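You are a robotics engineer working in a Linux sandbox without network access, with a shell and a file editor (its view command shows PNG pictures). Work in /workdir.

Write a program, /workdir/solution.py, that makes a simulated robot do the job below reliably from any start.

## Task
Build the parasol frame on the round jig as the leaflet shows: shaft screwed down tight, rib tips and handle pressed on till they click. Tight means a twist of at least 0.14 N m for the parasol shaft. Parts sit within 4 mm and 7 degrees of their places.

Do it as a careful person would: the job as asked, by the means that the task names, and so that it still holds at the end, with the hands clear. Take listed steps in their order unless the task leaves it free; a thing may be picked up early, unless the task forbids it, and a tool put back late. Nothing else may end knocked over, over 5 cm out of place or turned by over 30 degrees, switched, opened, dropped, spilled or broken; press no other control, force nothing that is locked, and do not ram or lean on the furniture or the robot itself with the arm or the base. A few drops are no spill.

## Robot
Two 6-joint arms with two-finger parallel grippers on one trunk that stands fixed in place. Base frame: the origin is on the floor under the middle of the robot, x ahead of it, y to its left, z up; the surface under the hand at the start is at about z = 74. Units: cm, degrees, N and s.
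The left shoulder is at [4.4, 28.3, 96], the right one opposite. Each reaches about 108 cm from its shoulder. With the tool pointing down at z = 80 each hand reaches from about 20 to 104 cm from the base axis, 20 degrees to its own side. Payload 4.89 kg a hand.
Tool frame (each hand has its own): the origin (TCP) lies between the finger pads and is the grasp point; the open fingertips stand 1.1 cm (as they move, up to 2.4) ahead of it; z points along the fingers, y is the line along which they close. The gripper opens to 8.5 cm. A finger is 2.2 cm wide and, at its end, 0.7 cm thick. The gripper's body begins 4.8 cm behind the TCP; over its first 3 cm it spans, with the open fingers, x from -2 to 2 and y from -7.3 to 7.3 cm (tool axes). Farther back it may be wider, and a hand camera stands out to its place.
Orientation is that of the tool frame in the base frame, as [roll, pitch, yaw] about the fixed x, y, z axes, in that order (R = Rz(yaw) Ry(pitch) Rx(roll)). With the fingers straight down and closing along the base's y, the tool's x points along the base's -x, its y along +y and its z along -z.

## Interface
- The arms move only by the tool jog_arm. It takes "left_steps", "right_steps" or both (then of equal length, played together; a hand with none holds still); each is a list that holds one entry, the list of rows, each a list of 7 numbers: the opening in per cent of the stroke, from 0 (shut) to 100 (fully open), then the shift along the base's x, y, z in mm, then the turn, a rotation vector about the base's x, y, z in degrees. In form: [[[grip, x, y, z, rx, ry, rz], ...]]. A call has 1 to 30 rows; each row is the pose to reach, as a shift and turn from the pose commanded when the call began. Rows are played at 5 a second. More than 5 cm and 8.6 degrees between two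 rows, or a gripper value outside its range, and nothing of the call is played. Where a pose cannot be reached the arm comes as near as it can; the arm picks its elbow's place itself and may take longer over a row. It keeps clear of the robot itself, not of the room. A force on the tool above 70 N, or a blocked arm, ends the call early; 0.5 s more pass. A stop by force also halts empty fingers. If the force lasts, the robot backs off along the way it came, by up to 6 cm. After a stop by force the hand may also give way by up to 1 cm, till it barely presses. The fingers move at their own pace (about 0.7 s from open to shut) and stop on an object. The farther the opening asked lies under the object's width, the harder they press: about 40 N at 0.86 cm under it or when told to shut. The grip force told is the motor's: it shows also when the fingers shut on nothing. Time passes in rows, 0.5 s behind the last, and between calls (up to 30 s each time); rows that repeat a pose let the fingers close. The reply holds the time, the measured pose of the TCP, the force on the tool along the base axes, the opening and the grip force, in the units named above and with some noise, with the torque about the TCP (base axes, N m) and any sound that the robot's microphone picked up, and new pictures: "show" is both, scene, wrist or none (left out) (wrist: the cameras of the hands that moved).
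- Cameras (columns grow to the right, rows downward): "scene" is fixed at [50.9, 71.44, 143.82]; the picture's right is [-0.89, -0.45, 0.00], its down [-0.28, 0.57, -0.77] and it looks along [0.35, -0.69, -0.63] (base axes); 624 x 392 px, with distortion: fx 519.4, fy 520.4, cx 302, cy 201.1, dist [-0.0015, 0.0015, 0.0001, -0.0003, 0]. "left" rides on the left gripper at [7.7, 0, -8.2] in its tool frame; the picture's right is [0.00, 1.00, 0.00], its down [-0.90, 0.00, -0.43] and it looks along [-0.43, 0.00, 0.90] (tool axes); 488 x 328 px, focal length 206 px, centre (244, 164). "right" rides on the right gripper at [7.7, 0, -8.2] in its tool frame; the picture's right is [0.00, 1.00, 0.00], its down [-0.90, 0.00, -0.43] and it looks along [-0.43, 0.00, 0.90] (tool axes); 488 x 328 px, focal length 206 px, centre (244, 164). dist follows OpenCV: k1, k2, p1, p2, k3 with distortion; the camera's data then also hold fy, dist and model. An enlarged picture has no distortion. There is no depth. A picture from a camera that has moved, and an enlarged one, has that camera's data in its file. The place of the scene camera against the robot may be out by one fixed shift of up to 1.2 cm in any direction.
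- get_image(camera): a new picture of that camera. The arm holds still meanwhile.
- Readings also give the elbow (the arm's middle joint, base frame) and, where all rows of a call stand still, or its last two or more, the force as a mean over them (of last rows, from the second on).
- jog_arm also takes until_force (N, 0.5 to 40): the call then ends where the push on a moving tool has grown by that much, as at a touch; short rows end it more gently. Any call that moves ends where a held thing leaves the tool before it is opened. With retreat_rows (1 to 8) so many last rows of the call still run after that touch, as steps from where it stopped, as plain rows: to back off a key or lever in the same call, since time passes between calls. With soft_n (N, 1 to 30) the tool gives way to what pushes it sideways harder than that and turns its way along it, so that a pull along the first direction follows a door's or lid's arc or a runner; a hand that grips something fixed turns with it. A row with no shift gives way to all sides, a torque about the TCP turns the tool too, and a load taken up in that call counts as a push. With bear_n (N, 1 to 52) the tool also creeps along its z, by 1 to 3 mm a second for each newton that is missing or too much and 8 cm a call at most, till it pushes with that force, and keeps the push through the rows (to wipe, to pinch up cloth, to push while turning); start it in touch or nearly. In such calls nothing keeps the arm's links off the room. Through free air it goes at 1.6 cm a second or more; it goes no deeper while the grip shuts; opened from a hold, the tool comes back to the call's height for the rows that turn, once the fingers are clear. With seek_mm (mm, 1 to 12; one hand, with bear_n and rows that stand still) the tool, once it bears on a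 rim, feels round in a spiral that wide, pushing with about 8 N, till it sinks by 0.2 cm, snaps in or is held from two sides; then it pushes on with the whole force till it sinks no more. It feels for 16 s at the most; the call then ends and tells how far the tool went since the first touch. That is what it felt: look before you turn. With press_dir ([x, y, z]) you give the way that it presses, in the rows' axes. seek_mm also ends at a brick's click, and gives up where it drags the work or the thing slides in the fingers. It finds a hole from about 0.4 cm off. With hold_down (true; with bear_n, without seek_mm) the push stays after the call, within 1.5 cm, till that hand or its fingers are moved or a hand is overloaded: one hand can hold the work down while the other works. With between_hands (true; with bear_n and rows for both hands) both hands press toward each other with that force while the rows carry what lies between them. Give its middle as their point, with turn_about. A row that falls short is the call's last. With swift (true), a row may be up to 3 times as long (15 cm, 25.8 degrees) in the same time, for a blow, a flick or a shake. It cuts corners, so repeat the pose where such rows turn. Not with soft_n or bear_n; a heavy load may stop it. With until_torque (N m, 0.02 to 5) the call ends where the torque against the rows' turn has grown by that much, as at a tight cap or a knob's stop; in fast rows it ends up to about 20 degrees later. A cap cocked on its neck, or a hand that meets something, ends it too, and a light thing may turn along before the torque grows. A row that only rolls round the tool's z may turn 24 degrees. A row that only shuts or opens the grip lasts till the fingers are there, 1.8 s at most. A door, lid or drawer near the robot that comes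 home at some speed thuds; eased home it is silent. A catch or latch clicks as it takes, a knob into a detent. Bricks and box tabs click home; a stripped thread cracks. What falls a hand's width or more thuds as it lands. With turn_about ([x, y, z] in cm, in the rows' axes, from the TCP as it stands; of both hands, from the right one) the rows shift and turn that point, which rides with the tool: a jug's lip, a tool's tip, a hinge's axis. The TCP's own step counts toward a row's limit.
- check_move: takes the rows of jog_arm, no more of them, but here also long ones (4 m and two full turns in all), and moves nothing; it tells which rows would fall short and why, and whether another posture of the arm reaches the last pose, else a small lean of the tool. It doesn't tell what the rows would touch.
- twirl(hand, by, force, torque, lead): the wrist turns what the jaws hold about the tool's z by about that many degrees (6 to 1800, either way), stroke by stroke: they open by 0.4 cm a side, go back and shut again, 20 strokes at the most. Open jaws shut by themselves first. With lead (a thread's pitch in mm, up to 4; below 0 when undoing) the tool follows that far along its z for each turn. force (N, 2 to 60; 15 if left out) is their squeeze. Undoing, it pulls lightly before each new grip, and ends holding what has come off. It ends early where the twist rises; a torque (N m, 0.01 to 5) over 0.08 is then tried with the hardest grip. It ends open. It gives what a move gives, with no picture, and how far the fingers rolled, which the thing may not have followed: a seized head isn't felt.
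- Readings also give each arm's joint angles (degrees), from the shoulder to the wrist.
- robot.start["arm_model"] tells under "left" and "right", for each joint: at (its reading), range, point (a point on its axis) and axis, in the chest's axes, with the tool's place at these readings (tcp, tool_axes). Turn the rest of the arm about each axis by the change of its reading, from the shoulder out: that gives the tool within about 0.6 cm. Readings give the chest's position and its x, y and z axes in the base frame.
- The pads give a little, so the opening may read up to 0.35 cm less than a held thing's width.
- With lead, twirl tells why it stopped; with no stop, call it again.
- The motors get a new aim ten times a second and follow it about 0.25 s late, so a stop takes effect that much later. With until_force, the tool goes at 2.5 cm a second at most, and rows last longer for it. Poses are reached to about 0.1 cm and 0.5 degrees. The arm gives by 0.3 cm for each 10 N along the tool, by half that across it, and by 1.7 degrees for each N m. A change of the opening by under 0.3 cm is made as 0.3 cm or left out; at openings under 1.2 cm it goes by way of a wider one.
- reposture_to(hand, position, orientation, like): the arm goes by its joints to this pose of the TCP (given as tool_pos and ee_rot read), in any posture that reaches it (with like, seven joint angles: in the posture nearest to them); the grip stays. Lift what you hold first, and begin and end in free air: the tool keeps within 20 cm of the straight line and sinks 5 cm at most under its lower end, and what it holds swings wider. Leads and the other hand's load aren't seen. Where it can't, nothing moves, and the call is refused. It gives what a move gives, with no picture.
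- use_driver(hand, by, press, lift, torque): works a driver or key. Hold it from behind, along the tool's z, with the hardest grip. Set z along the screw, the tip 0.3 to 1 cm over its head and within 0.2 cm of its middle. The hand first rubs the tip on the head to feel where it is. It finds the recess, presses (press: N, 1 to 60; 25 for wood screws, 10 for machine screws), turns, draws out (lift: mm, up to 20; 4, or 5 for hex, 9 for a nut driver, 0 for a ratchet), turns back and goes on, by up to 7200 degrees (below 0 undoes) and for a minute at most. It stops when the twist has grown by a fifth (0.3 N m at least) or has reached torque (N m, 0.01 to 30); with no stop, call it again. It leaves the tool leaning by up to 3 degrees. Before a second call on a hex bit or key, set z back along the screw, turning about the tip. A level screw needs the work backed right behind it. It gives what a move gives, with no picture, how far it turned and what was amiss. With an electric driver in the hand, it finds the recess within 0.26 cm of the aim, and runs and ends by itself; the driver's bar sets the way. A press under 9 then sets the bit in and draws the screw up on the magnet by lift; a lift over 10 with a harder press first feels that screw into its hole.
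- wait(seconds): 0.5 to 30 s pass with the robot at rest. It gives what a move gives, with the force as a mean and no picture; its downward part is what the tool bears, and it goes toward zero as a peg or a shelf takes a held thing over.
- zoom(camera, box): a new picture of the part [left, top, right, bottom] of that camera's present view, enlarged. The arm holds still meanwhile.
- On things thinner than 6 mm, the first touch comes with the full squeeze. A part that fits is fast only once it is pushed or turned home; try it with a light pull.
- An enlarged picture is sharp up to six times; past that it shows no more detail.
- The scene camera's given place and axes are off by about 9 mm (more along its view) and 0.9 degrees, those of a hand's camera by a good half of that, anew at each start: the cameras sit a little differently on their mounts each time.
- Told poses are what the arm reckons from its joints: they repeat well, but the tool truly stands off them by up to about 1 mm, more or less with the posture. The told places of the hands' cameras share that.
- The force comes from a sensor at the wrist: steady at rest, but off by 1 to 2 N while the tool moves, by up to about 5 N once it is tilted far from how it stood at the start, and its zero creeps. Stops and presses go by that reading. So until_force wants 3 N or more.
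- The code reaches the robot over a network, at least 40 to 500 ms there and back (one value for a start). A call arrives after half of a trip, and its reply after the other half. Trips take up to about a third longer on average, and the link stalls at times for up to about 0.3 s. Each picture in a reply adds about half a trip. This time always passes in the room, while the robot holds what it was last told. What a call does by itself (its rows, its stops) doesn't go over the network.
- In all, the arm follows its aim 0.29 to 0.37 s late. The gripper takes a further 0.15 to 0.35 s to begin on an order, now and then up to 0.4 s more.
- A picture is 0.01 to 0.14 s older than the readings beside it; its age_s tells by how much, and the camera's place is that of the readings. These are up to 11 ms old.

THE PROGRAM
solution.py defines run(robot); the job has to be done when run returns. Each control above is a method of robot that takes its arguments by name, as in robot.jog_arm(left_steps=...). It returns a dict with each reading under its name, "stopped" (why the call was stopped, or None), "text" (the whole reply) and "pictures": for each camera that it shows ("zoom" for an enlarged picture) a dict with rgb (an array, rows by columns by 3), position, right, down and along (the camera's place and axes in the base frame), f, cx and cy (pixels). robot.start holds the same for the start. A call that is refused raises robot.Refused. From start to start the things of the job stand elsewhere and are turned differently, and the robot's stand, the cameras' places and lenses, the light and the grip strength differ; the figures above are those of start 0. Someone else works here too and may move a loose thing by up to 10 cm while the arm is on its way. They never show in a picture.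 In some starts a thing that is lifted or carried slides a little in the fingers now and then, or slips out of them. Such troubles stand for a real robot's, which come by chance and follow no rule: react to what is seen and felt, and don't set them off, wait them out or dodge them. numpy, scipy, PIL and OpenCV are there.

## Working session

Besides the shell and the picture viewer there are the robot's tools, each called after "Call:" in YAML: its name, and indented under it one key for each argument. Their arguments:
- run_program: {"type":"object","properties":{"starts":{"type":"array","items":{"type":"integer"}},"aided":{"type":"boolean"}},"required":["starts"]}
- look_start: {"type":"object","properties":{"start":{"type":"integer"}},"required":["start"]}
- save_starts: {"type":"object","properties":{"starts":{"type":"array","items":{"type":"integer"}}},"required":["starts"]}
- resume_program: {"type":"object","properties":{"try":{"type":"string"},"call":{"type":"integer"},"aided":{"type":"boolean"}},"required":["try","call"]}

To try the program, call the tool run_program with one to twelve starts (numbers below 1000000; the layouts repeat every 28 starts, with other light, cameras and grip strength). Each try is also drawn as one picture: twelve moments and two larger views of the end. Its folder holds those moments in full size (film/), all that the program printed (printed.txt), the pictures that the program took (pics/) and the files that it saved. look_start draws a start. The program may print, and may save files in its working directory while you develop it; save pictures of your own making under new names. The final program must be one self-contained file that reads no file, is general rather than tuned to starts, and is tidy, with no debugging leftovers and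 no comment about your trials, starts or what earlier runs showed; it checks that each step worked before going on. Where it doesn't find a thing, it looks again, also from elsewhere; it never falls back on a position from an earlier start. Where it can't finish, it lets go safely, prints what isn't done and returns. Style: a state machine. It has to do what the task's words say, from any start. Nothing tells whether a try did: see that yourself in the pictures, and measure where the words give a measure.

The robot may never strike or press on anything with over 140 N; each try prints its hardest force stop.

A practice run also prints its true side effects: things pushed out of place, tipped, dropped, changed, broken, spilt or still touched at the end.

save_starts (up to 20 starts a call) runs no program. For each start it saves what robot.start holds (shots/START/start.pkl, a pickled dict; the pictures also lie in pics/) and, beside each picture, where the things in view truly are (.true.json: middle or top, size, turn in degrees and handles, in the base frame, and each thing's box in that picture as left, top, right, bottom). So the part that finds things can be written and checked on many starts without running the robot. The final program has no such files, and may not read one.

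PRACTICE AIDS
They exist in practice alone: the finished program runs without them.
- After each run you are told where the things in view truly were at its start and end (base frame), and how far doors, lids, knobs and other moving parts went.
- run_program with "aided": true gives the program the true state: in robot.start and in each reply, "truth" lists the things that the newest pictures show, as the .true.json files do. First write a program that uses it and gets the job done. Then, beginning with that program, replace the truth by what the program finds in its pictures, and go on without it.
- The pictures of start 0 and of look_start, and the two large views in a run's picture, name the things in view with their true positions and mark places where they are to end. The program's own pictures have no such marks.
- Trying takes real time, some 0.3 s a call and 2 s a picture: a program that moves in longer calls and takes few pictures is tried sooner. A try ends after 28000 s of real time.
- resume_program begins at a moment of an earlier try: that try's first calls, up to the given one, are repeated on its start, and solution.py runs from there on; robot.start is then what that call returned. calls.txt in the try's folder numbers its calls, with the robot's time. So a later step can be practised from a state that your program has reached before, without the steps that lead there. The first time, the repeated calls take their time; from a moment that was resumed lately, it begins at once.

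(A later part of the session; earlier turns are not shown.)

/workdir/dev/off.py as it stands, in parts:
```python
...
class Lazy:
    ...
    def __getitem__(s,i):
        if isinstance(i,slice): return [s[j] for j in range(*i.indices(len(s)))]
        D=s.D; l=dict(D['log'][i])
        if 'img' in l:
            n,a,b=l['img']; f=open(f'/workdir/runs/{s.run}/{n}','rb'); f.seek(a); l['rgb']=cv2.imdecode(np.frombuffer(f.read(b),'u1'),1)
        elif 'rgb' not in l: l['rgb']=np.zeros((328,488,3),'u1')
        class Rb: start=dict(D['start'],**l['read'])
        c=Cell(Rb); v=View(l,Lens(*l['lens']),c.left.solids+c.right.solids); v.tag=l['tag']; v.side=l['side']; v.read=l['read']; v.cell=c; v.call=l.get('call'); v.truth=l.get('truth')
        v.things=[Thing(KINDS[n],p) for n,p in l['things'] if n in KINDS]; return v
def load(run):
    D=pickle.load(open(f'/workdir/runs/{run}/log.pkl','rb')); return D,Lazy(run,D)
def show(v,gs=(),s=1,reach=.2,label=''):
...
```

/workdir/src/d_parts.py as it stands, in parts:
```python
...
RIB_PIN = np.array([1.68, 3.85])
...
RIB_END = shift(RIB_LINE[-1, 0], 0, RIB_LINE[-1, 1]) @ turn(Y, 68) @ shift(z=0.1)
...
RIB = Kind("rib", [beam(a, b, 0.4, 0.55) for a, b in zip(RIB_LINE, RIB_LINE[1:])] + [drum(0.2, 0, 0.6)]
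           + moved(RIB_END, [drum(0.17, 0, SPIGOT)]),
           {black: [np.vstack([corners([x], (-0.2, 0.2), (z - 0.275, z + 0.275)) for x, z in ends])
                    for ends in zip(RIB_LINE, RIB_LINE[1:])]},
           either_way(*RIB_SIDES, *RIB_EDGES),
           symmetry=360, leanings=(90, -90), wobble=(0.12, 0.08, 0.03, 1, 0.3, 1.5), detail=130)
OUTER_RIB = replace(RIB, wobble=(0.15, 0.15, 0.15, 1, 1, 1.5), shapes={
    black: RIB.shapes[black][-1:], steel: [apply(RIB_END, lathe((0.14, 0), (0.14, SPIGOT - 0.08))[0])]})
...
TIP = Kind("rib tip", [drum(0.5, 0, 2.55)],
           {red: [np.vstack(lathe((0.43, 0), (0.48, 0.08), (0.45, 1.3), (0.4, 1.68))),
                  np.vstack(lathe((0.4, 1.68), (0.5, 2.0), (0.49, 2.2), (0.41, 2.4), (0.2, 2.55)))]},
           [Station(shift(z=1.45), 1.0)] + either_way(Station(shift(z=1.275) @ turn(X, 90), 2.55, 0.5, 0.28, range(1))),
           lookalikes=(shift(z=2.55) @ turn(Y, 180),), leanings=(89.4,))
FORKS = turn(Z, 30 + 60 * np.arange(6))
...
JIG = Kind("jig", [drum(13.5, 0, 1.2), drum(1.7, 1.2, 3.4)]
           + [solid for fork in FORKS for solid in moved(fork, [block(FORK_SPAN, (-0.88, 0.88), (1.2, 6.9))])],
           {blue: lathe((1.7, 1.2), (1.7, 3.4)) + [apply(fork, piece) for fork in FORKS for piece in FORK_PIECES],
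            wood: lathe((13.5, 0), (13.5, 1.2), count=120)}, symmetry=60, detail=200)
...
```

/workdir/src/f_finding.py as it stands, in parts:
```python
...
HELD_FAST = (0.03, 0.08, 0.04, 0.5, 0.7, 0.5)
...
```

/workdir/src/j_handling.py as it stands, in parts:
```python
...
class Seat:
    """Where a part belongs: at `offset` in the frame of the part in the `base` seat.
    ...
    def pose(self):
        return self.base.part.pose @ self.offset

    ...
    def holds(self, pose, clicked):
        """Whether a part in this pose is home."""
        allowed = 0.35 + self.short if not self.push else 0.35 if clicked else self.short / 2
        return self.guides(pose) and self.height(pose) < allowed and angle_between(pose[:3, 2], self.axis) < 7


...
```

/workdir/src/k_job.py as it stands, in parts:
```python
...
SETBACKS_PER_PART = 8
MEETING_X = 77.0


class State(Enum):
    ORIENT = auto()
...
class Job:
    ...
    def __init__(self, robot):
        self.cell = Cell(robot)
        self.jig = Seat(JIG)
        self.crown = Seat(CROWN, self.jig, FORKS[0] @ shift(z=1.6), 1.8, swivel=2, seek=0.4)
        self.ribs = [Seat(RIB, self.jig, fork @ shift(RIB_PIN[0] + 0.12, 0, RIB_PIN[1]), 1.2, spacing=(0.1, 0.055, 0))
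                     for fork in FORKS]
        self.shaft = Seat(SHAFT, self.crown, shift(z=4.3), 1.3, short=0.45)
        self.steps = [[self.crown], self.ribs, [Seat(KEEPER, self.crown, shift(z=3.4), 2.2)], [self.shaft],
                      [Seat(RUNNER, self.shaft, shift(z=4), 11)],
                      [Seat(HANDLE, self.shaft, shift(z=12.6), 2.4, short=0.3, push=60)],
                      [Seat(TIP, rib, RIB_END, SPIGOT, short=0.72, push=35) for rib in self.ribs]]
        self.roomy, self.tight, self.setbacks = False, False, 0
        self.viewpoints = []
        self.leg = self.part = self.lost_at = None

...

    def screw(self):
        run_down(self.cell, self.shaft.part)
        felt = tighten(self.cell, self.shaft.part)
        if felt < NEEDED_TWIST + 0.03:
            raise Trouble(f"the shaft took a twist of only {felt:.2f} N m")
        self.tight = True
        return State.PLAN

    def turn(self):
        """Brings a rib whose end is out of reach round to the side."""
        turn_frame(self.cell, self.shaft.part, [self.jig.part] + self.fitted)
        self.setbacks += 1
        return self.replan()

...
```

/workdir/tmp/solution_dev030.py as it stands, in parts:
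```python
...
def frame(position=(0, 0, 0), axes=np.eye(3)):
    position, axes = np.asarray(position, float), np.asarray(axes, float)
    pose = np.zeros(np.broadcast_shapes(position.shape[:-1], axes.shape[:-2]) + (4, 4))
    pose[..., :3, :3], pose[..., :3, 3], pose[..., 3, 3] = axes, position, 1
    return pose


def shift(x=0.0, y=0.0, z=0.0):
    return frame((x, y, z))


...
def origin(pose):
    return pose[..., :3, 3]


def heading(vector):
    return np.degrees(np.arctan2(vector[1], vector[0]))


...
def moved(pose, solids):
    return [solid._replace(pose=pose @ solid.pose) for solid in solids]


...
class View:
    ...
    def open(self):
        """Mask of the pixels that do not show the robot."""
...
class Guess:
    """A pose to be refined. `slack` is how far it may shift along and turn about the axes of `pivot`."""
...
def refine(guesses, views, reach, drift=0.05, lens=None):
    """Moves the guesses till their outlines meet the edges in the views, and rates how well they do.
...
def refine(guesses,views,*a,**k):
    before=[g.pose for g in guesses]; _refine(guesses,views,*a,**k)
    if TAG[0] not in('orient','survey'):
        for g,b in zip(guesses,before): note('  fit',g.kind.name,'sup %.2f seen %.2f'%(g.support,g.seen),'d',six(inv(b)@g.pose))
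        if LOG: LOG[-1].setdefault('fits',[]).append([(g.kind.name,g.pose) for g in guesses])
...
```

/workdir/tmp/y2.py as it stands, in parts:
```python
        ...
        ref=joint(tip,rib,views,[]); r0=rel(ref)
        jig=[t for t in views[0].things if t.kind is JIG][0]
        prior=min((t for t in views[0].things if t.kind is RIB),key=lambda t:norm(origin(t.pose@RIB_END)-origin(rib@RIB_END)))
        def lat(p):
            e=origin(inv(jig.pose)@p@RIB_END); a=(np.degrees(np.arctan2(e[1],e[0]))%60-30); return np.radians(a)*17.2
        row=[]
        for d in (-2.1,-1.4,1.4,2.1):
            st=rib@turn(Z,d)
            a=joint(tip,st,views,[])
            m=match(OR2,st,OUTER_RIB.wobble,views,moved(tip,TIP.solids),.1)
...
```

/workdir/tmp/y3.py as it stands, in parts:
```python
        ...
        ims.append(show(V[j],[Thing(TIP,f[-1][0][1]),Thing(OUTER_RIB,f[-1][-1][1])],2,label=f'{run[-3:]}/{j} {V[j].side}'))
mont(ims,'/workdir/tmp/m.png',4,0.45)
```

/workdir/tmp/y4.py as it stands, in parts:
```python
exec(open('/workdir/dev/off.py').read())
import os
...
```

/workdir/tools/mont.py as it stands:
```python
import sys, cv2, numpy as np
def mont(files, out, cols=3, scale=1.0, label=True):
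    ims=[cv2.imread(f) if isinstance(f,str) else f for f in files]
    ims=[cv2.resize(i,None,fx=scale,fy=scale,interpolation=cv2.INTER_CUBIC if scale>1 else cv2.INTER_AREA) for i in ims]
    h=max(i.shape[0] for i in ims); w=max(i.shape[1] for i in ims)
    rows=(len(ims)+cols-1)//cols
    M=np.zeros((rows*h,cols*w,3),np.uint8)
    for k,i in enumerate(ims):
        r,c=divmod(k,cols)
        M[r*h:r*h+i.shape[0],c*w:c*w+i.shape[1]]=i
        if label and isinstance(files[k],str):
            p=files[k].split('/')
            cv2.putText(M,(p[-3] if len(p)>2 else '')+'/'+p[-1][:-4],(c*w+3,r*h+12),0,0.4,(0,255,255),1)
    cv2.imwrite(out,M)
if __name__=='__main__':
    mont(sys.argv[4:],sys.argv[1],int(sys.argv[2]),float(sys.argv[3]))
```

```bash
cd /workdir && cat src/c_colours.py && cat > tmp/y5.py <<'E'
exec(open('/workdir/dev/off.py').read())
bar=RIB.shapes[black][-1:]; sp=OUTER_RIB.shapes[steel]
KK={'cur':OUTER_RIB,'msp':replace(OUTER_RIB,shapes={black:bar,mirror:sp}),'mall':replace(OUTER_RIB,shapes={mirror:bar+sp})}
ims=[]
for a in sys.argv[1:]:
    run,i=a.split(':'); i=int(i)
    D,V=load(run); f=D['log'][i]['fits']
    views=[V[i-1],V[i]]; tip=f[-1][0][1]; rib=f[-1][-1][1]
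    tool=getattr(views[0].cell,views[0].side).pose
    prior=min((t for t in views[0].things if t.kind is RIB),key=lambda t:norm(origin(t.pose@RIB_END)-origin(rib@RIB_END))).pose
    for n,K in KK.items():
        gs=[Guess(K,frame(a*tool[:3,1])@prior,(.1,.3,.1,0,0,0),tool,moved(tip,TIP.solids)) for a in (0,-.3,.3,-.6,.6)]
        for g in gs: refine([g],views[:1],.3)
        print(a,n,np.array([x.rating for x in gs]),np.array([(origin(x.pose)-origin(prior))@tool[:3,1] for x in gs]),'seen %.2f'%gs[0].seen)
        g=max(gs,key=lambda g:g.rating)
        im=show(views[0],[g],3,label=a[-7:]+n); h,w=im.shape[:2]; ims.append(im[h//4:,w//2-250:w//2+250])
mont(ims,'/workdir/tmp/m.png',6,0.5)
E
python3 tmp/y5.py 039_start105:142 039_start102:161 039_start111:130 028_start125:178 039_start109:150 030_start80:132
```

```text
# ---------------------------------------------------------------- colours
# Each function tells, from 0 to 1, how well balanced (r, g, b) values fit a material.

TABLE_COLOUR = np.array([98.0, 115.0, 89.0])


def ramp(value, zero, one):
    return np.clip((value - zero) / (one - zero), 0, 1)


def red(r, g, b):
    return ramp(r / np.maximum(g, b), 1.2, 1.6) * ramp((r - g) / np.maximum(r - b, 1), 0.62, 0.8)


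def blue(r, g, b):
    return ramp(b / r, 1.2, 1.6) * ramp(b / g, 1.0, 1.2)


def green(r, g, b):
    return ramp(g / r, 1.03, 1.11) * ramp(b / g, 0.91, 0.84)


def wood(r, g, b):
    return ramp(r / g, 1.03, 1.17) * ramp(b / g, 0.92, 0.82) * ramp(b / g, 0.35, 0.5) * (1 - red(r, g, b))


def brass(r, g, b):
    return ramp(b / g, 0.55, 0.42) * ramp(r / g, 1.7, 1.45) * ramp(g, 20, 35)


def steel(r, g, b):
    return ramp(b / g, 0.82, 0.9) * ramp(np.abs(r / g - 1), 0.2, 0.12) * ramp(g, 35, 55)


def mirror(r, g, b):
    """Polished steel, seen from above. From the side it shows what is round it, and only contrast tells its edges."""
    return steel(r, g, b)


def paper(r, g, b):
    return ramp(r / g, 0.92, 0.98) * ramp(b / g, 0.8, 0.88) * ramp(g, 35, 55)


def black(r, g, b):
    return ramp(g, 105, 75) * ramp((b + 20) / (np.maximum(r, g) + 20), 0.82, 0.9) * ramp(b / r, 1.55, 1.3)


def likeness(material, colours):
    return material(*np.moveaxis(colours + 3, -1, 0))
039_start105:142 cur [0.33 0.27 0.26 0.21 0.16] [-0.02 -0.42  0.24 -0.57  0.7 ] seen 0.76
039_start105:142 msp [0.34 0.37 0.55 0.23 0.49] [-0.01 -0.29  0.37 -0.58  0.66] seen 0.76
039_start105:142 mall [0.24 0.36 0.35 0.27 0.38] [-0.03 -0.31  0.32 -0.53  0.71] seen 0.58
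039_start102:161 cur [0.11 0.07 0.22 0.15 0.06] [-0.05 -0.25  0.35 -0.67  0.54] seen 0.76
039_start102:161 msp [0.2  0.22 0.54 0.27 0.52] [ 0.09 -0.38  0.37 -0.67  0.41] seen 0.76
039_start102:161 mall [0.29 0.27 0.48 0.23 0.34] [ 0.1  -0.29  0.35 -0.66  0.71] seen 0.57
039_start111:130 cur [0.31 0.21 0.31 0.01 0.24] [ 0.07 -0.2   0.36 -0.64  0.62] seen 0.78
039_start111:130 msp [0.62 0.27 0.47 0.01 0.28] [ 0.07 -0.23  0.39 -0.67  0.61] seen 0.77
039_start111:130 mall [0.56 0.2  0.26 0.19 0.36] [ 0.07 -0.51  0.16 -0.52  0.68] seen 0.60
028_start125:178 cur [0.17 0.31 0.2  0.33 0.1 ] [-0.02 -0.33  0.69 -0.62  0.7 ] seen 0.89
028_start125:178 msp [0.25 0.29 0.15 0.37 0.04] [-0.02 -0.33  0.43 -0.62  0.8 ] seen 0.90
028_start125:178 mall [0.31 0.58 0.33 0.37 0.21] [-0.02 -0.3   0.36 -0.66  0.7 ] seen 0.83
039_start109:150 cur [0.18 0.39 0.18 0.3  0.02] [ 0.03 -0.31  0.04 -0.59  0.71] seen 0.91
039_start109:150 msp [0.41 0.45 0.29 0.37 0.14] [ 0.01 -0.29  0.41 -0.59  0.7 ] seen 0.91
039_start109:150 mall [0.43 0.54 0.55 0.37 0.19] [ 0.02 -0.27  0.35 -0.59  0.7 ] seen 0.87
030_start80:132 cur [0.23 0.11 0.31 0.02 0.25] [ 0.06 -0.25  0.34 -0.6   0.53] seen 0.77
030_start80:132 msp [0.24 0.11 0.58 0.02 0.54] [ 0.06 -0.25  0.33 -0.6   0.37] seen 0.77
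030_start80:132 mall [0.25 0.19 0.51 0.18 0.19] [ 0.02 -0.25  0.33 -0.27  0.46] seen 0.61
```

View /workdir/tmp/m.png

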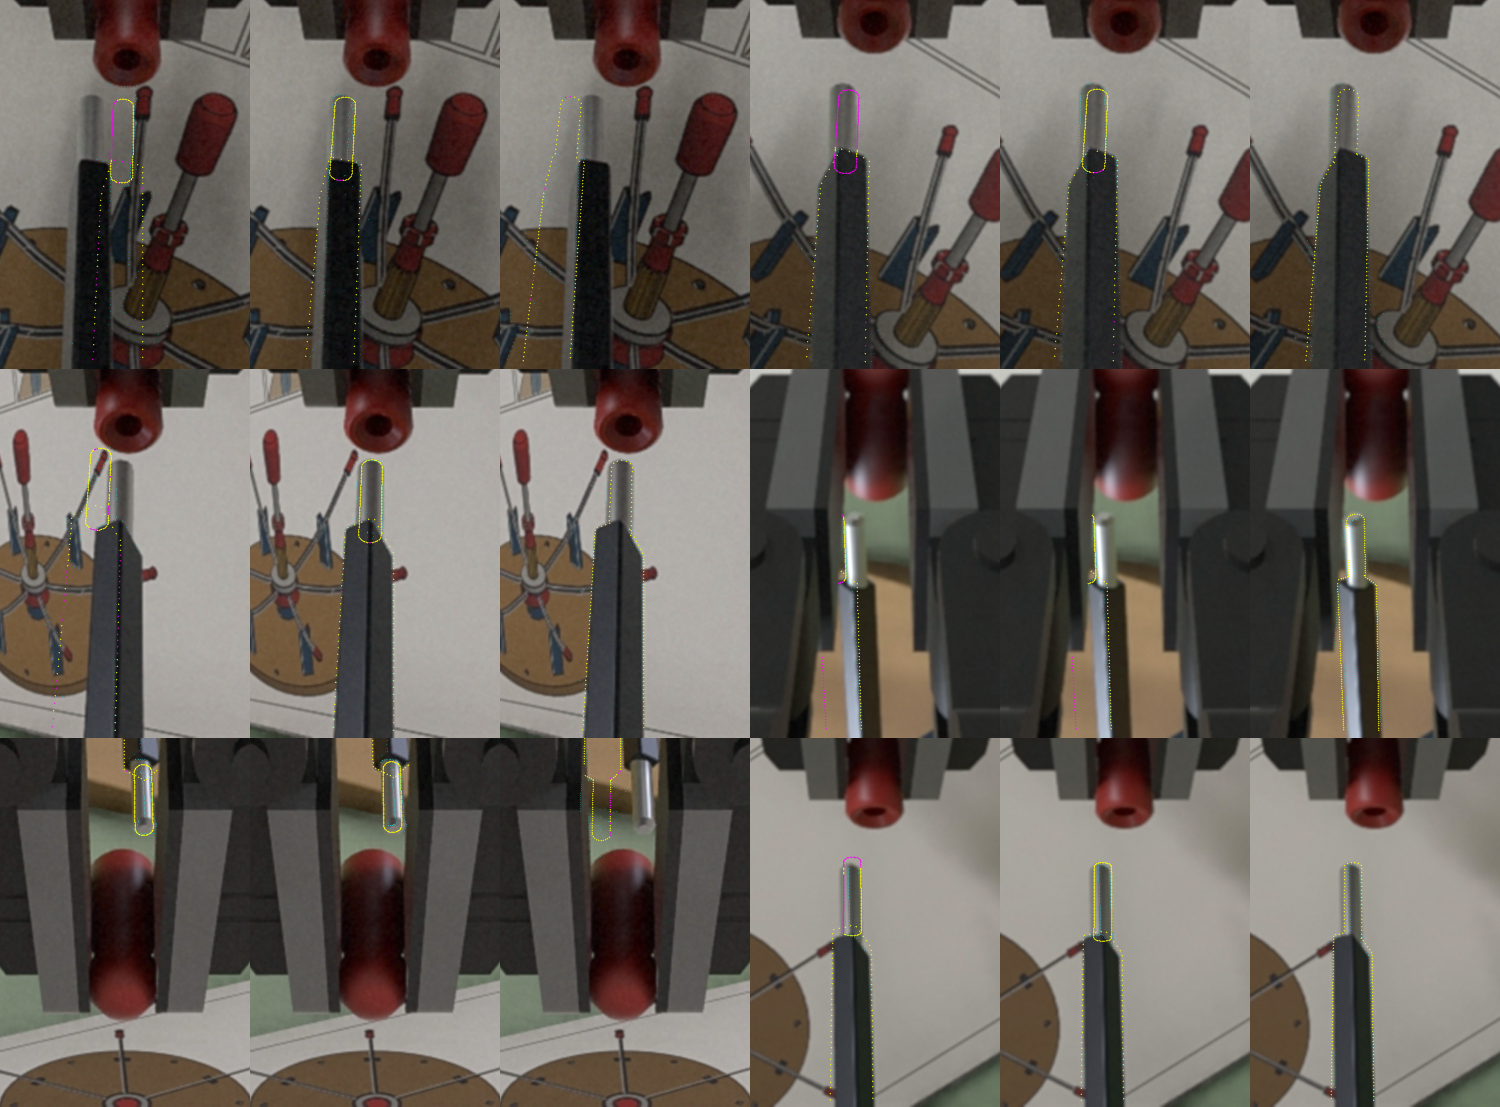

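```bash
cd /workdir && cat > tmp/y6.py <<'E'
exec(open('/workdir/dev/off.py').read())
import os
runs=sorted(os.path.basename(r) for p in sys.argv[1:] for r in glob.glob('/workdir/runs/'+p))
K=replace(OUTER_RIB,shapes={black:RIB.shapes[black][-1:],mirror:OUTER_RIB.shapes[steel]})
def joint(tip,rib,views,K):
    gs=[Guess(TIP,tip,HELD_FAST,None,[]),Guess(K,rib,OUTER_RIB.wobble,rib,moved(tip,TIP.solids))]
    refine(gs,views,.5,drift=.1); return gs
def rel(gs): return origin(inv(gs[1].pose@RIB_END)@gs[0].pose)
def sight(tool,rib,view,around):
    gs=[Guess(K,frame(a*tool[:3,1])@rib,(.1,.3,.1,0,0,0),tool,around) for a in (0,-.35,.35)]
    for g in gs: refine([g],[view],.3)
    return gs
n=0; S=[]
for run in runs:
    D,V=load(run); L=D['log']
    for i,l in enumerate(L):
        f=l.get('fits')
        if not f or l['tag']!='insert' or f[0][0][0]!='rib tip' or len(f[0])<4: continue
        views=[V[i-1],V[i]]; tip=f[-1][0][1]; rib=f[-1][-1][1]
        tool=getattr(views[0].cell,views[0].side).pose
        prior=min((t for t in views[0].things if t.kind is RIB),key=lambda t:norm(origin(t.pose@RIB_END)-origin(rib@RIB_END))).pose
        ref=joint(tip,prior,views,OUTER_RIB); r0=rel(ref)
        c=joint(tip,prior,views,K); e0=norm((rel(c)-r0)[:2])
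        gs=sight(tool,prior,views[0],moved(tip,TIP.solids)); g=max(gs,key=lambda g:g.rating)
        b=joint(tip,g.pose,views,K); e=norm((rel(b)-r0)[:2]); n+=1
        js=[joint(tip,frame(a*tool[:3,1])@prior,views,K) for a in (-.35,.35)]+[c]; j=max(js,key=lambda j:j[1].rating+.03*(j is c)); e2=norm((rel(j)-r0)[:2])
        S.append((ref[1].support,c[1].support,b[1].support,j[1].support,e0,e,e2))
        if max(e,e2,e0)>.12: print(run,i,'sup %.2f | C %.2f %.2f | A %.2f %.2f | B %.2f %.2f'%(ref[1].support,e0,c[1].support,e,b[1].support,e2,j[1].support),np.array([x.rating for x in gs]),np.array([(origin(x.pose)-origin(prior))@tool[:3,1] for x in gs]),flush=True)
print(n,np.percentile(S,[1,10,50,90],axis=0))
E
(OMP_NUM_THREADS=1 timeout 570 python3 tmp/y6.py '039_*' '028_*' > tmp/a.out 2>&1 &  OMP_NUM_THREADS=1 timeout 570 python3 tmp/y6.py '030_*' '027_*' '025_*' > tmp/b.out 2>&1; wait); cat tmp/a.out tmp/b.out
```

```text
028_start125 178 sup 0.61 | C 0.09 0.56 | A 0.13 0.55 | B 1.18 0.60 [0.25 0.3  0.06] [-0.02 -0.33  0.44]
028_start72 156 sup 0.53 | C 0.19 0.72 | A 0.19 0.72 | B 0.19 0.72 [0.44 0.39 0.34] [-0.03 -0.05  0.22]
039_start102 161 sup 0.46 | C 0.05 0.60 | A 0.42 0.83 | B 0.42 0.83 [0.2  0.23 0.54] [ 0.09 -0.42  0.37]
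039_start102 163 sup 0.43 | C 0.36 0.87 | A 0.34 0.87 | B 0.36 0.87 [0.28 0.21 0.59] [-0.01 -0.34  0.28]
039_start102 169 sup 0.69 | C 0.07 0.78 | A 0.13 0.77 | B 0.07 0.78 [0.63 0.29 0.62] [ 0.18 -0.1   0.19]
039_start105 142 sup 0.68 | C 0.01 0.70 | A 0.46 0.83 | B 0.46 0.83 [0.34 0.37 0.56] [-0.01 -0.3   0.38]
039_start105 176 sup 0.77 | C 0.03 0.73 | A 0.16 0.63 | B 0.03 0.73 [0.58 0.28 0.4 ] [ 0.16 -0.14  0.35]
039_start106 130 sup 0.54 | C 0.07 0.74 | A 0.13 0.72 | B 0.07 0.74 [0.54 0.25 0.55] [ 0.18 -0.12  0.22]
039_start108 199 sup 0.67 | C 0.33 0.55 | A 0.01 0.69 | B 0.02 0.69 [0.25 0.37 0.06] [ 0.   -0.23  0.39]
039_start109 150 sup 0.65 | C 0.06 0.68 | A 0.15 0.64 | B 0.36 0.71 [0.41 0.43 0.24] [ 0.01 -0.31  0.41]
039_start126 154 sup 0.68 | C 0.20 0.71 | A 0.21 0.68 | B 0.20 0.71 [0.38 0.32 0.37] [ 0.   -0.36  0.16]
039_start126 166 sup 0.82 | C 0.33 0.69 | A 0.10 0.85 | B 0.12 0.85 [0.63 0.26 0.28] [-0.1  -0.42  0.43]
039_start127 171 sup 0.73 | C 0.13 0.70 | A 0.11 0.69 | B 0.13 0.70 [0.47 0.19 0.45] [ 0.11 -0.19  0.15]
131 [[0.44 0.57 0.6  0.63 0.   0.   0.  ]
 [0.53 0.7  0.69 0.71 0.01 0.01 0.01]
 [0.68 0.78 0.78 0.79 0.03 0.03 0.03]
 [0.83 0.87 0.86 0.87 0.08 0.11 0.1 ]]
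025_start26 255 sup 0.59 | C 0.01 0.66 | A 0.13 0.68 | B 0.01 0.66 [0.4  0.33 0.27] [-0.03 -0.21  0.26]
025_start27 185 sup 0.55 | C 0.12 0.69 | A 0.12 0.70 | B 0.12 0.69 [0.61 0.19 0.48] [ 0.08 -0.21  0.13]
025_start44 194 sup 0.74 | C 0.13 0.87 | A 0.13 0.87 | B 0.13 0.87 [0.71 0.24 0.3 ] [-0.04 -0.32  0.17]
025_start47 198 sup 0.73 | C 0.12 0.88 | A 0.14 0.87 | B 0.12 0.88 [0.64 0.21 0.64] [ 0.18 -0.09  0.2 ]
025_start48 234 sup 0.82 | C 0.12 0.78 | A 0.12 0.78 | B 0.56 0.81 [0.54 0.3  0.29] [-0.03 -0.3   0.35]
025_start49 142 sup 0.64 | C 0.19 0.59 | A 0.02 0.82 | B 0.02 0.83 [0.22 0.07 0.56] [ 0.07 -0.38  0.35]
025_start49 148 sup 0.78 | C 0.06 0.71 | A 0.18 0.62 | B 0.06 0.77 [0.46 0.11 0.36] [ 0.17 -0.36  0.36]
025_start49 166 sup 0.52 | C 0.04 0.70 | A 0.12 0.70 | B 0.04 0.70 [0.49 0.25 0.48] [ 0.17 -0.03  0.19]
025_start51 203 sup 0.74 | C 0.07 0.73 | A 0.16 0.66 | B 0.07 0.73 [0.52 0.11 0.41] [ 0.19 -0.38  0.33]
027_start112 130 sup 0.78 | C 0.15 0.65 | A 0.16 0.66 | B 0.15 0.65 [0.26 0.22 0.5 ] [ 0.   -0.13  0.33]
027_start112 154 sup 0.49 | C 0.13 0.70 | A 0.13 0.70 | B 0.13 0.70 [0.49 0.45 0.25] [-0.01 -0.06  0.19]
027_start115 177 sup 0.52 | C 0.03 0.69 | A 0.17 0.71 | B 0.03 0.69 [0.36 0.2  0.41] [ 0.06 -0.36  0.33]
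027_start115 183 sup 0.83 | C 0.12 0.66 | A 0.13 0.68 | B 0.12 0.66 [0.28 0.21 0.55] [ 0.05 -0.36  0.33]
027_start116 156 sup 0.78 | C 0.05 0.60 | A 0.32 0.58 | B 0.05 0.60 [0.44 0.24 0.39] [ 0.19 -0.1   0.2 ]
027_start116 180 sup 0.52 | C 0.32 0.63 | A 0.02 0.84 | B 0.03 0.85 [0.26 0.2  0.56] [-0.01 -0.35  0.28]
027_start118 221 sup 0.56 | C 0.09 0.73 | A 0.13 0.73 | B 0.09 0.73 [0.56 0.28 0.39] [ 0.14 -0.14  0.31]
027_start118 254 sup 0.73 | C 0.14 0.85 | A 0.14 0.85 | B 0.14 0.85 [0.58 0.27 0.02] [-0.12 -0.32  0.45]
027_start120 144 sup 0.57 | C 0.18 0.55 | A 0.27 0.58 | B 0.27 0.65 [0.3  0.31 0.26] [ 0.01 -0.36  0.44]
027_start120 150 sup 0.59 | C 0.00 0.59 | A 0.04 0.64 | B 0.30 0.69 [0.33 0.32 0.38] [-0.12 -0.47  0.12]
027_start74 144 sup 0.66 | C 0.15 0.81 | A 0.16 0.80 | B 0.15 0.81 [0.63 0.42 0.39] [-0.05 -0.42  0.33]
030_start78 124 sup 0.56 | C 0.36 0.59 | A 0.07 0.71 | B 0.07 0.71 [0.3  0.16 0.54] [ 0.07 -0.37  0.35]
030_start80 132 sup 0.59 | C 0.30 0.76 | A 0.28 0.77 | B 0.30 0.76 [0.24 0.1  0.58] [ 0.06 -0.25  0.33]
030_start83 177 sup 0.62 | C 0.31 0.60 | A 0.03 0.75 | B 0.03 0.75 [0.32 0.07 0.58] [ 0.02 -0.29  0.31]
030_start98 158 sup 0.67 | C 0.16 0.73 | A 0.10 0.81 | B 0.10 0.81 [0.45 0.27 0.46] [ 0.12 -0.53  0.24]
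206 [[0.48 0.59 0.62 0.63 0.   0.   0.  ]
 [0.53 0.69 0.7  0.71 0.01 0.01 0.01]
 [0.68 0.78 0.79 0.8  0.03 0.04 0.03]
 [0.83 0.87 0.87 0.87 0.08 0.1  0.09]]
```

```bash
cd /workdir && python3 - <<'E'
s=open('tmp/y6.py').read()
a=s.index("        c=joint("); b=s.index("print(n,np")
s=s[:a]+'''        gs=sight(tool,prior,views[0],moved(tip,TIP.solids)); g=max(gs,key=lambda g:g.rating+.12*(g is gs[0])); n+=1
        if g is gs[0]: continue
        b=joint(tip,g.pose,views,OUTER_RIB); e=norm((rel(b)-r0)[:2]); c=joint(tip,g.pose,views,K); e2=norm((rel(c)-r0)[:2])
        print(run,i,'sup %.2f | D %.2f %.2f | A %.2f %.2f'%(ref[1].support,e,b[1].support,e2,c[1].support),np.array([x.rating for x in gs]),np.array([(origin(x.pose)-origin(prior))@tool[:3,1] for x in gs]),views[0].side,'%.0f'%heading(prior[:3,0]),tool[:3,1],flush=True)
print(n)
'''
open('tmp/y7.py','w').write(s)
E
(OMP_NUM_THREADS=1 timeout 570 python3 tmp/y7.py '039_*' '028_*' > tmp/a.out 2>&1 &  OMP_NUM_THREADS=1 timeout 570 python3 tmp/y7.py '030_*' '027_*' '025_*' > tmp/b.out 2>&1; wait); cat tmp/a.out tmp/b.out
```

```text
028_start123 142 sup 0.55 | D 0.03 0.54 | A 0.01 0.84 [0.27 0.11 0.59] [ 0.06 -0.38  0.23] left 29 [-0.12  0.74 -0.66]
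028_start125 172 sup 0.43 | D 0.04 0.42 | A 0.00 0.85 [0.5  0.27 0.64] [ 0.21 -0.41  0.24] left 30 [-0.27  0.85 -0.46]
028_start70 145 sup 0.70 | D 0.01 0.72 | A 0.01 0.67 [0.41 0.57 0.38] [ 0.02 -0.05  0.3 ] right -30 [0.27 0.85 0.46]
028_start72 149 sup 0.74 | D 0.02 0.73 | A 0.02 0.77 [0.36 0.16 0.61] [ 0.04 -0.28  0.32] right -30 [0.41 0.88 0.24]
028_start76 148 sup 0.71 | D 0.02 0.71 | A 0.01 0.84 [0.54 0.3  0.66] [ 0.14 -0.36  0.16] left 30 [-0.4   0.88 -0.24]
039_start102 161 sup 0.46 | D 0.41 0.56 | A 0.42 0.83 [0.2  0.23 0.54] [ 0.09 -0.42  0.37] left 30 [-0.26  0.85 -0.46]
039_start102 163 sup 0.43 | D 0.26 0.43 | A 0.34 0.87 [0.28 0.21 0.59] [-0.01 -0.34  0.28] left 30 [-0.27  0.85 -0.46]
039_start104 188 sup 0.67 | D 0.02 0.67 | A 0.03 0.66 [0.21 0.19 0.55] [0.13 0.04 0.33] right -91 [ 1.   -0.01 -0.  ]
039_start105 142 sup 0.68 | D 0.15 0.57 | A 0.46 0.83 [0.34 0.37 0.56] [-0.01 -0.3   0.38] left 30 [-0.39  0.89 -0.24]
039_start106 124 sup 0.84 | D 0.02 0.84 | A 0.03 0.81 [0.22 0.35 0.06] [-0.01 -0.3   0.4 ] left 30 [ 0.39 -0.89  0.24]
131
025_start43 130 sup 0.56 | D 0.04 0.56 | A 0.05 0.73 [0.27 0.22 0.58] [ 0.   -0.08  0.28] right -30 [0.4  0.88 0.24]
025_start48 204 sup 0.86 | D 0.02 0.86 | A 0.03 0.81 [0.26 0.52 0.17] [-0.09 -0.36  0.64] left 30 [ 0.39 -0.89  0.23]
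025_start49 142 sup 0.64 | D 0.06 0.63 | A 0.02 0.82 [0.22 0.07 0.56] [ 0.07 -0.38  0.35] right 30 [-0.59  0.66  0.47]
027_start112 130 sup 0.78 | D 0.05 0.76 | A 0.16 0.66 [0.26 0.22 0.5 ] [ 0.   -0.13  0.33] right -30 [0.41 0.88 0.24]
027_start113 165 sup 0.58 | D 0.11 0.57 | A 0.11 0.74 [0.27 0.27 0.56] [ 0.04 -0.01  0.31] right -30 [0.4  0.89 0.24]
027_start113 171 sup 0.71 | D 0.03 0.70 | A 0.06 0.79 [0.4  0.24 0.52] [ 0.08 -0.11  0.21] right 90 [-0.96  0.1  -0.24]
027_start115 183 sup 0.83 | D 0.03 0.76 | A 0.13 0.68 [0.28 0.21 0.55] [ 0.05 -0.36  0.33] right -30 [0.4  0.88 0.24]
027_start116 180 sup 0.52 | D 0.04 0.54 | A 0.02 0.84 [0.26 0.2  0.56] [-0.01 -0.35  0.28] right -31 [0.14 0.74 0.66]
027_start74 126 sup 0.58 | D 0.07 0.57 | A 0.06 0.77 [0.2  0.1  0.62] [-0.03 -0.39  0.23] right -30 [0.12 0.74 0.66]
030_start54 178 sup 0.54 | D 0.06 0.52 | A 0.06 0.73 [0.25 0.15 0.61] [-0.04 -0.36  0.24] right -30 [0.26 0.85 0.46]
030_start55 197 sup 0.63 | D 0.04 0.63 | A 0.05 0.76 [0.33 0.26 0.58] [ 0.01 -0.18  0.29] right -30 [ 0.5   0.86 -0.  ]
030_start78 124 sup 0.56 | D 0.09 0.51 | A 0.07 0.71 [0.3  0.16 0.54] [ 0.07 -0.37  0.35] right -30 [0.41 0.88 0.24]
030_start80 132 sup 0.59 | D 0.29 0.58 | A 0.28 0.77 [0.24 0.1  0.58] [ 0.06 -0.25  0.33] right -30 [0.28 0.84 0.47]
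030_start83 177 sup 0.62 | D 0.03 0.62 | A 0.03 0.75 [0.32 0.07 0.58] [ 0.02 -0.29  0.31] right 30 [-0.59  0.66  0.47]
206
```

```bash
cd /workdir && python3 - <<'E'
import glob,re
n=0
for f in sorted(glob.glob('runs/*/trace.txt')):
    L=open(f).read().split('\n')
    for i,l in enumerate(L):
        if l.startswith('PRESS'):
            n+=1; j=i+1
            while j<len(L) and L[j].startswith(' '): j+=1
            if any('zoom' in x for x in L[i:j]):
                k=j+1
                while k<len(L) and L[k].startswith(' '): k+=1
                print(f,l,[x.strip()[:60] for x in L[i:k] if '!!' in x or 'hold d' in x],[x.split()[1] for x in L[i:k] if 'fit' in x][:1])
print(n)
E
python3 - <<'E'
s=open('/workdir/tmp/y6.py').read()
a=s.index("        c=joint("); b=s.index("print(n,np")
s=s[:a]+'''        jig=[t for t in views[0].things if t.kind is JIG][0]
        seats=[jig.pose@fork@shift(RIB_PIN[0]+.12,0,RIB_PIN[1]) for fork in FORKS]; nom=min(seats,key=lambda p:norm(origin(p@RIB_END)-origin(rib@RIB_END)))
        d=origin(inv(nom@RIB_END)@ref[1].pose@RIB_END); S.append(np.r_[round(heading(nom[:3,0])/30)*30,d])
        b=joint(tip,nom@shift(-.12)@turn(Z,.55),views,OUTER_RIB); e=norm((rel(b)-r0)[:2]); n+=1
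        if e>.1: print(run,i,'sup %.2f | E %.2f %.2f'%(ref[1].support,e,b[1].support),d,views[0].side,'%.0f'%heading(prior[:3,0]),flush=True)
S=np.array(S)
for h in np.unique(S[:,0]): print(h,np.percentile(S[S[:,0]==h,1:],[0,10,50,90,100],axis=0).T.ravel())
'''
open('/workdir/tmp/y8.py','w').write(s)
E
cd /workdir; (OMP_NUM_THREADS=1 timeout 570 python3 tmp/y8.py '039_*' '028_*' > tmp/a.out 2>&1 &  OMP_NUM_THREADS=1 timeout 570 python3 tmp/y8.py '030_*' '027_*' '025_*' > tmp/b.out 2>&1; wait); cat tmp/a.out tmp/b.out
```

```text
runs/021_start92/trace.txt PRESS call 1159 t 2647.9 ['hold d [ 0.06  0.   -0.02 -0.14 -0.82 -0.03]', '!! the rib tip has not clicked'] ['rib']
runs/021_start92/trace.txt PRESS call 1185 t 2698.3 ['hold d [ 0.07  0.   -0.    0.09 -3.23 -0.  ]', '!! the rib tip has not clicked'] ['rib']
runs/021_start92/trace.txt PRESS call 1210 t 2746.2 ['hold d [ 0.    0.02  0.01 -0.02 -0.05 -0.  ]', '!! the rib tip has not clicked'] ['rib']
runs/021_start92/trace.txt PRESS call 1234 t 2791.8 ['hold d [-0.12  0.03  0.01  0.14 -0.6   0.01]', '!! the rib tip has not clicked'] ['rib']
runs/021_start92/trace.txt PRESS call 1262 t 2843.9 ['hold d [ 0.    0.   -0.    0.05  0.07  0.  ]', '!! the rib tip has not clicked'] ['rib']
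runs/021_start92/trace.txt PRESS call 1289 t 2895.8 ['hold d [-0.   -0.    0.    0.05  0.07  0.  ]', '!! the rib tip has not clicked'] ['rib']
runs/027_start120/trace.txt PRESS call 592 t 1627.8 ['hold d [-0.08  0.01  1.53 -0.08 10.35  0.01]', '!! the rib tip has not clicked'] ['rib']
runs/028_start52/trace.txt PRESS call 684 t 1799.1 ['hold d [ 0.78 -0.01  0.56  0.    9.17  0.03]', '!! the rib tip has not clicked'] ['rib']
runs/039_start105/trace.txt PRESS call 634 t 1648.1 ['hold d [-0.06 -0.01 -0.09  0.01  0.33  0.  ]', '!! the rib tip is not seen in its place'] ['rib']
612
028_start125 196 sup 0.86 | E 0.11 0.87 [-0.09  0.04 -0.24] right -150
039_start102 161 sup 0.46 | E 0.45 0.58 [-0.25  0.09 -0.07] left 30
039_start102 163 sup 0.43 | E 0.36 0.46 [-0.21  0.06 -0.09] left 30
039_start109 156 sup 0.53 | E 0.13 0.58 [-0.08  0.04 -0.08] right 90
-150.0 [-0.12 -0.1  -0.06 -0.04 -0.   -0.02 -0.01  0.05  0.14  0.17 -0.28 -0.26 -0.21 -0.15 -0.13]
-90.0 [-0.14 -0.12 -0.09 -0.02  0.02 -0.09  0.06  0.11  0.16  0.23 -0.14 -0.12 -0.07 -0.03  0.01]
-30.0 [-0.1  -0.06 -0.04  0.06  0.07  0.05  0.1   0.16  0.26  0.31 -0.27 -0.18 -0.11 -0.05 -0.02]
30.0 [-0.29 -0.19 -0.06 -0.01  0.24 -0.02  0.06  0.16  0.22  0.35 -0.24 -0.17 -0.1  -0.05  0.05]
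90.0 [-0.14 -0.11 -0.08 -0.01  0.    0.02  0.04  0.11  0.19  0.26 -0.19 -0.18 -0.07 -0.01  0.06]
150.0 [-0.16 -0.11 -0.07 -0.02  0.02 -0.1  -0.08  0.03  0.1   0.11 -0.28 -0.23 -0.09 -0.05 -0.01]
025_start49 166 sup 0.52 | E 0.11 0.54 [-0.02  0.06 -0.07] right 150
030_start80 132 sup 0.59 | E 0.34 0.57 [ 0.16  0.08 -0.1 ] right -30
-150.0 [-0.16 -0.12 -0.07 -0.02 -0.02 -0.14 -0.06  0.04  0.1   0.15 -0.28 -0.24 -0.2  -0.12 -0.1 ]
-90.0 [-0.12 -0.11 -0.09 -0.04 -0.   -0.01  0.03  0.11  0.17  0.21 -0.26 -0.15 -0.08 -0.02  0.03]
-30.0 [-0.15 -0.08 -0.03  0.02  0.16  0.03  0.09  0.19  0.27  0.3  -0.27 -0.21 -0.13 -0.07 -0.03]
30.0 [-0.15 -0.1  -0.05 -0.01  0.07 -0.02  0.08  0.18  0.27  0.33 -0.26 -0.25 -0.12  0.03  0.11]
90.0 [-0.13 -0.11 -0.07 -0.01  0.    0.05  0.07  0.12  0.2   0.35 -0.26 -0.12 -0.06 -0.    0.04]
150.0 [-0.17 -0.12 -0.07 -0.03 -0.02 -0.12 -0.04  0.02  0.08  0.15 -0.3  -0.2  -0.08 -0.04  0.  ]
```

```bash
cd /workdir; sed -e 's/turn(Z,.55),views,OUTER_RIB)/turn(Z,.55),views,K)/' -e 's/if e>.1:/if e>.12:/' -e '/^for h in/d' tmp/y8.py > tmp/y9.py; (OMP_NUM_THREADS=1 timeout 570 python3 tmp/y9.py '039_*' '028_*' > tmp/a.out 2>&1 &  OMP_NUM_THREADS=1 timeout 570 python3 tmp/y9.py '030_*' '027_*' '025_*' > tmp/b.out 2>&1; wait); cat tmp/a.out tmp/b.out
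```

```text
028_start71 182 sup 0.84 | E 0.18 0.90 [-0.02  0.   -0.25] right -150
039_start102 161 sup 0.46 | E 0.43 0.86 [-0.25  0.09 -0.07] left 30
039_start102 163 sup 0.43 | E 0.36 0.88 [-0.21  0.06 -0.09] left 30
039_start104 194 sup 0.78 | E 0.12 0.86 [-0.11 -0.   -0.26] right -150
039_start105 142 sup 0.68 | E 0.49 0.84 [-0.29 -0.02 -0.15] left 30
039_start105 176 sup 0.77 | E 0.17 0.64 [-0.05  0.2  -0.13] right -30
039_start127 171 sup 0.73 | E 0.14 0.71 [-0.09  0.06 -0.09] right 90
025_start27 185 sup 0.55 | E 0.13 0.69 [-0.09  0.05 -0.08] right -90
025_start43 154 sup 0.86 | E 0.43 0.66 [-0.07 -0.04 -0.21] right -150
025_start44 194 sup 0.74 | E 0.13 0.87 [-0.16 -0.02 -0.11] left -150
025_start47 198 sup 0.73 | E 0.13 0.89 [-0.11  0.13 -0.  ] right -90
025_start49 148 sup 0.78 | E 0.19 0.63 [-0.08  0.17 -0.25] right -30
025_start51 288 sup 0.89 | E 0.72 0.83 [-0.03 -0.11 -0.12] right -150
027_start112 154 sup 0.49 | E 0.13 0.70 [-0.17 -0.   -0.12] right 150
027_start118 254 sup 0.73 | E 0.14 0.85 [-0.04  0.17 -0.26] right 30
027_start74 144 sup 0.66 | E 0.15 0.80 [-0.12  0.17 -0.04] left 90
030_start54 260 sup 0.72 | E 0.31 0.68 [-0.05 -0.   -0.2 ] right 150
030_start80 132 sup 0.59 | E 0.30 0.76 [ 0.16  0.08 -0.1 ] right -30
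```

```bash
cd /workdir; sed -e 's/mirror:OUTER_RIB.shapes\[steel\]/mirror:OUTER_RIB.shapes[steel],steel:OUTER_RIB.shapes[steel]/' -e 's/turn(Z,.55)/turn(Z,.5)/' tmp/y9.py > tmp/y10.py; (OMP_NUM_THREADS=1 timeout 570 python3 tmp/y10.py '039_*' '028_*' > tmp/a.out 2>&1 &  OMP_NUM_THREADS=1 timeout 570 python3 tmp/y10.py '030_*' '027_*' '025_*' > tmp/b.out 2>&1; wait); cat tmp/a.out tmp/b.out
```

```text
028_start52 151 sup 0.69 | E 0.12 0.65 [-0.11  0.19 -0.14] left 30
039_start102 161 sup 0.46 | E 0.44 0.66 [-0.25  0.09 -0.07] left 30
039_start102 163 sup 0.43 | E 0.36 0.61 [-0.21  0.06 -0.09] left 30
025_start48 234 sup 0.82 | E 0.12 0.74 [-0.07  0.09 -0.21] right -150
027_start112 154 sup 0.49 | E 0.13 0.53 [-0.17 -0.   -0.12] right 150
027_start116 174 sup 0.50 | E 0.14 0.55 [-0.07  0.03  0.  ] right 150
027_start74 144 sup 0.66 | E 0.14 0.65 [-0.12  0.17 -0.04] left 90
030_start55 197 sup 0.63 | E 0.18 0.55 [ 0.    0.27 -0.1 ] right -30
030_start80 132 sup 0.59 | E 0.31 0.57 [ 0.16  0.08 -0.1 ] right -30
```

```bash
cd /workdir; tools/e <<'E'
sub('k_', '''MEETING_X = 77.0
''','''MEETING_X = 77.0
RIB_PLAY = 0.12
RIB_WIND = 0.5
''','''        self.ribs = [Seat(RIB, self.jig, fork @ shift(RIB_PIN[0] + 0.12, 0, RIB_PIN[1]), 1.2, spacing=(0.1, 0.055, 0))
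                     for fork in FORKS]
''','''        self.ribs = [Seat(RIB, self.jig, pin, 1.2, spacing=(0.1, 0.055, 0))
                     for pin in FORKS @ shift(RIB_PIN[0] + RIB_PLAY, 0, RIB_PIN[1])]
''','''    def screw(self):
''','''    def screw(self):
        """Screws the shaft down tight, which winds the ribs against one side of their forks."""
''','''        self.tight = True
''','''        self.tight = True
        for rib in self.ribs:
            rib.part.pose = rib.pose @ shift(-RIB_PLAY) @ turn(Z, RIB_WIND)
''')
sub('j_','0.35 if clicked else self.short / 2','0.35 if clicked else 0.15')
E
sed -n 1,40p src/a_geometry.py; cat src/h_survey.py
```

```text
"""Builds the parasol frame on its jig. Units: cm, degrees, N; poses are 4x4 matrices in the base frame."""
import itertools
from collections import defaultdict
from dataclasses import dataclass, field, replace
from enum import Enum, auto
from functools import cached_property, lru_cache
from operator import itemgetter
from typing import NamedTuple

import cv2
import numpy as np
from numpy.linalg import inv, norm
from scipy.ndimage import map_coordinates, maximum_filter, uniform_filter
from scipy.optimize import linear_sum_assignment
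from scipy.sparse.csgraph import dijkstra
from scipy.spatial.transform import Rotation


class Trouble(Exception):
    """A step did not work; the message says what was seen or felt."""


# ---------------------------------------------------------------- geometry

X, Y, Z = np.eye(3)


def frame(position=(0, 0, 0), axes=np.eye(3)):
    position, axes = np.asarray(position, float), np.asarray(axes, float)
    pose = np.zeros(np.broadcast_shapes(position.shape[:-1], axes.shape[:-2]) + (4, 4))
    pose[..., :3, :3], pose[..., :3, 3], pose[..., 3, 3] = axes, position, 1
    return pose


def shift(x=0.0, y=0.0, z=0.0):
    return frame((x, y, z))


def turn(axis, degrees):
    return frame(axes=Rotation.from_rotvec(np.multiply.outer(degrees, axis), degrees=True).as_matrix())
# ---------------------------------------------------------------- getting to know the workplace

TABLE_HEIGHT = 74.0
TALLEST_THING = 27.0
CALIBRATION_AIMS = [(-18, 0, 0), (-14, 28, 0), (-14, -28, 0), (-20, 0, 0), (-5, 30, 0), (-5, -30, 0), (-18, 0, 0)]
INVENTORY = {LEAFLET: 1, RACK: 1, STAND: 1, TRAY: 1,
             CROWN: 1, HANDLE: 1, RUNNER: 1, SHAFT: 1, KEEPER: 1, TIP: 6, RIB: 6}


def novelty(cameras, used):
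    """How far camera poses are from the most alike of those used before, in cm and degrees."""
    return np.min([norm(origin(cameras) - origin(pose), axis=-1) + angle_between(cameras[..., :3, 2], pose[:3, 2])
                   + 0.3 * angle_between(cameras[..., :3, 0], pose[:3, 0]) for pose in used] or [0], axis=0)


def furnish(cell, views, level):
    """Takes the table's place from the views. It stands in a corner, with a door frame before it in the right wall."""
    (front, right, _), (back, _, _) = cell.table = table_corners(views, level)
    cell.furniture = [block((0, 200), (-200, 200), (0, level)), block((back, 200), (-200, 200), (0, 250)),
                      block((0, 200), (-200, right), (0, 250)), block((0, front - 6), (-200, right + 3), (0, 250))]


def unexplored(cell):
    """A stand-in for whatever may be on the table."""
    near, far = cell.table
    return Thing(Kind("unknown", [block(*zip(near, far + TALLEST_THING * Z))], {}), frame())


def orient(cell, spread):
    """Finds the table and the jig from places that vary by `spread`, and calibrates both hand cameras on the jig."""
    overview = [arm.first_view for arm in cell.arms]
    for arm in cell.arms:
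        arm.opening = 1.5
        arm.travel(frame([68, -20 * arm.sign, 114] + spread * cell.random.uniform([-1, -1, 0], 1)) @ DOWN)
        overview.append(arm.picture())
        arm.lens.balance(overview[-1].raw)
    furnish(cell, overview, TABLE_HEIGHT)
    jig = Search(overview, cell.table, [], drift=0.6).find(JIG)
    if jig is None:
        raise Trouble("the jig is not in sight")
    cell.things, guesses = [unexplored(cell)], []
    for arm in cell.arms:
        arm.other.park()
        views = []
        for aim in CALIBRATION_AIMS:
            used = [view.pose for view in views]
            arm.face(jig.middle, (38, 44, 52),
                     lambda cameras: (lean(cameras) / 40) ** 2 - novelty(cameras, used) / 20, aim)
            views.append(arm.picture(apply(jig.pose, JIG.points)))
        guesses.append(Guess(JIG, jig.pose, (2, 2, 0.3, 0, 0, 5)))
        for reach in (1.2, 0.3):
            refine(guesses[-1:], views, reach, lens=arm.lens)
        if guesses[-1].support < 0.6:
            raise Trouble(f"the {arm.side} camera's pictures of the jig do not agree")
    offset, rotation = difference(guesses[1].pose, guesses[0].pose)
    jig.pose = about(jig.middle, twist(np.r_[offset, rotation] / 2)) @ guesses[0].pose
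    return jig


def survey(cell, jig, fitted, earlier, seats, spot):
    """Looks over the whole table, from other camera poses than the `earlier` ones, and finds the loose things anew.

    If a part for one of the `seats` was lost at a `spot`, that is looked at more closely. Returns the camera poses.
    """
    known = [thing for thing in cell.things if thing.kind in INVENTORY]
    (_, right, level), (_, left, _) = cell.table
    patches = [shift(jig.middle[0], y, level) for y in np.linspace(left - 22, right + 16, 9)]
    patches += [] if spot is None else list(frame(np.clip(spot + ring(4, 0, 4), *cell.table) + 3 * Z))
    views, used = [], []
    for patch in sorted(patches, key=lambda patch: -patch[1, 3]):
        arm = cell.left if patch[1, 3] > jig.middle[1] else cell.right
        arm.other.park()
        arm.face(origin(patch), (36, 42, 48),
                 lambda cameras: ((lean(cameras) - 28) / 13) ** 2 + cameras[..., 2, 3] / 20
                 - novelty(cameras, earlier + used) / 30)
        views += [arm.picture(), arm.picture(apply(patch, ring(13, 0)))]
        used.append(views[-1].pose)
    furnish(cell, views, origin(jig.pose)[2])
    search = Search(views, cell.table, [jig] + fitted)
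    if all(thing.kind is not KEEPER for thing in fitted):
        search.things = [thing for thing in search.things if not (thing.kind is RIB and search.unseated(thing))]
    for kind, count in INVENTORY.items():
        for _ in range(count - sum(thing.kind is kind for thing in search.things)):
            poses = [seat.pose for seat in seats if seat.kind is kind]
            if not search.find(kind, poses, spot if poses else None):
                search.things += [thing for thing in known if thing.kind is kind and not kind.stations]
                break
    cell.things = search.things
    return used
```

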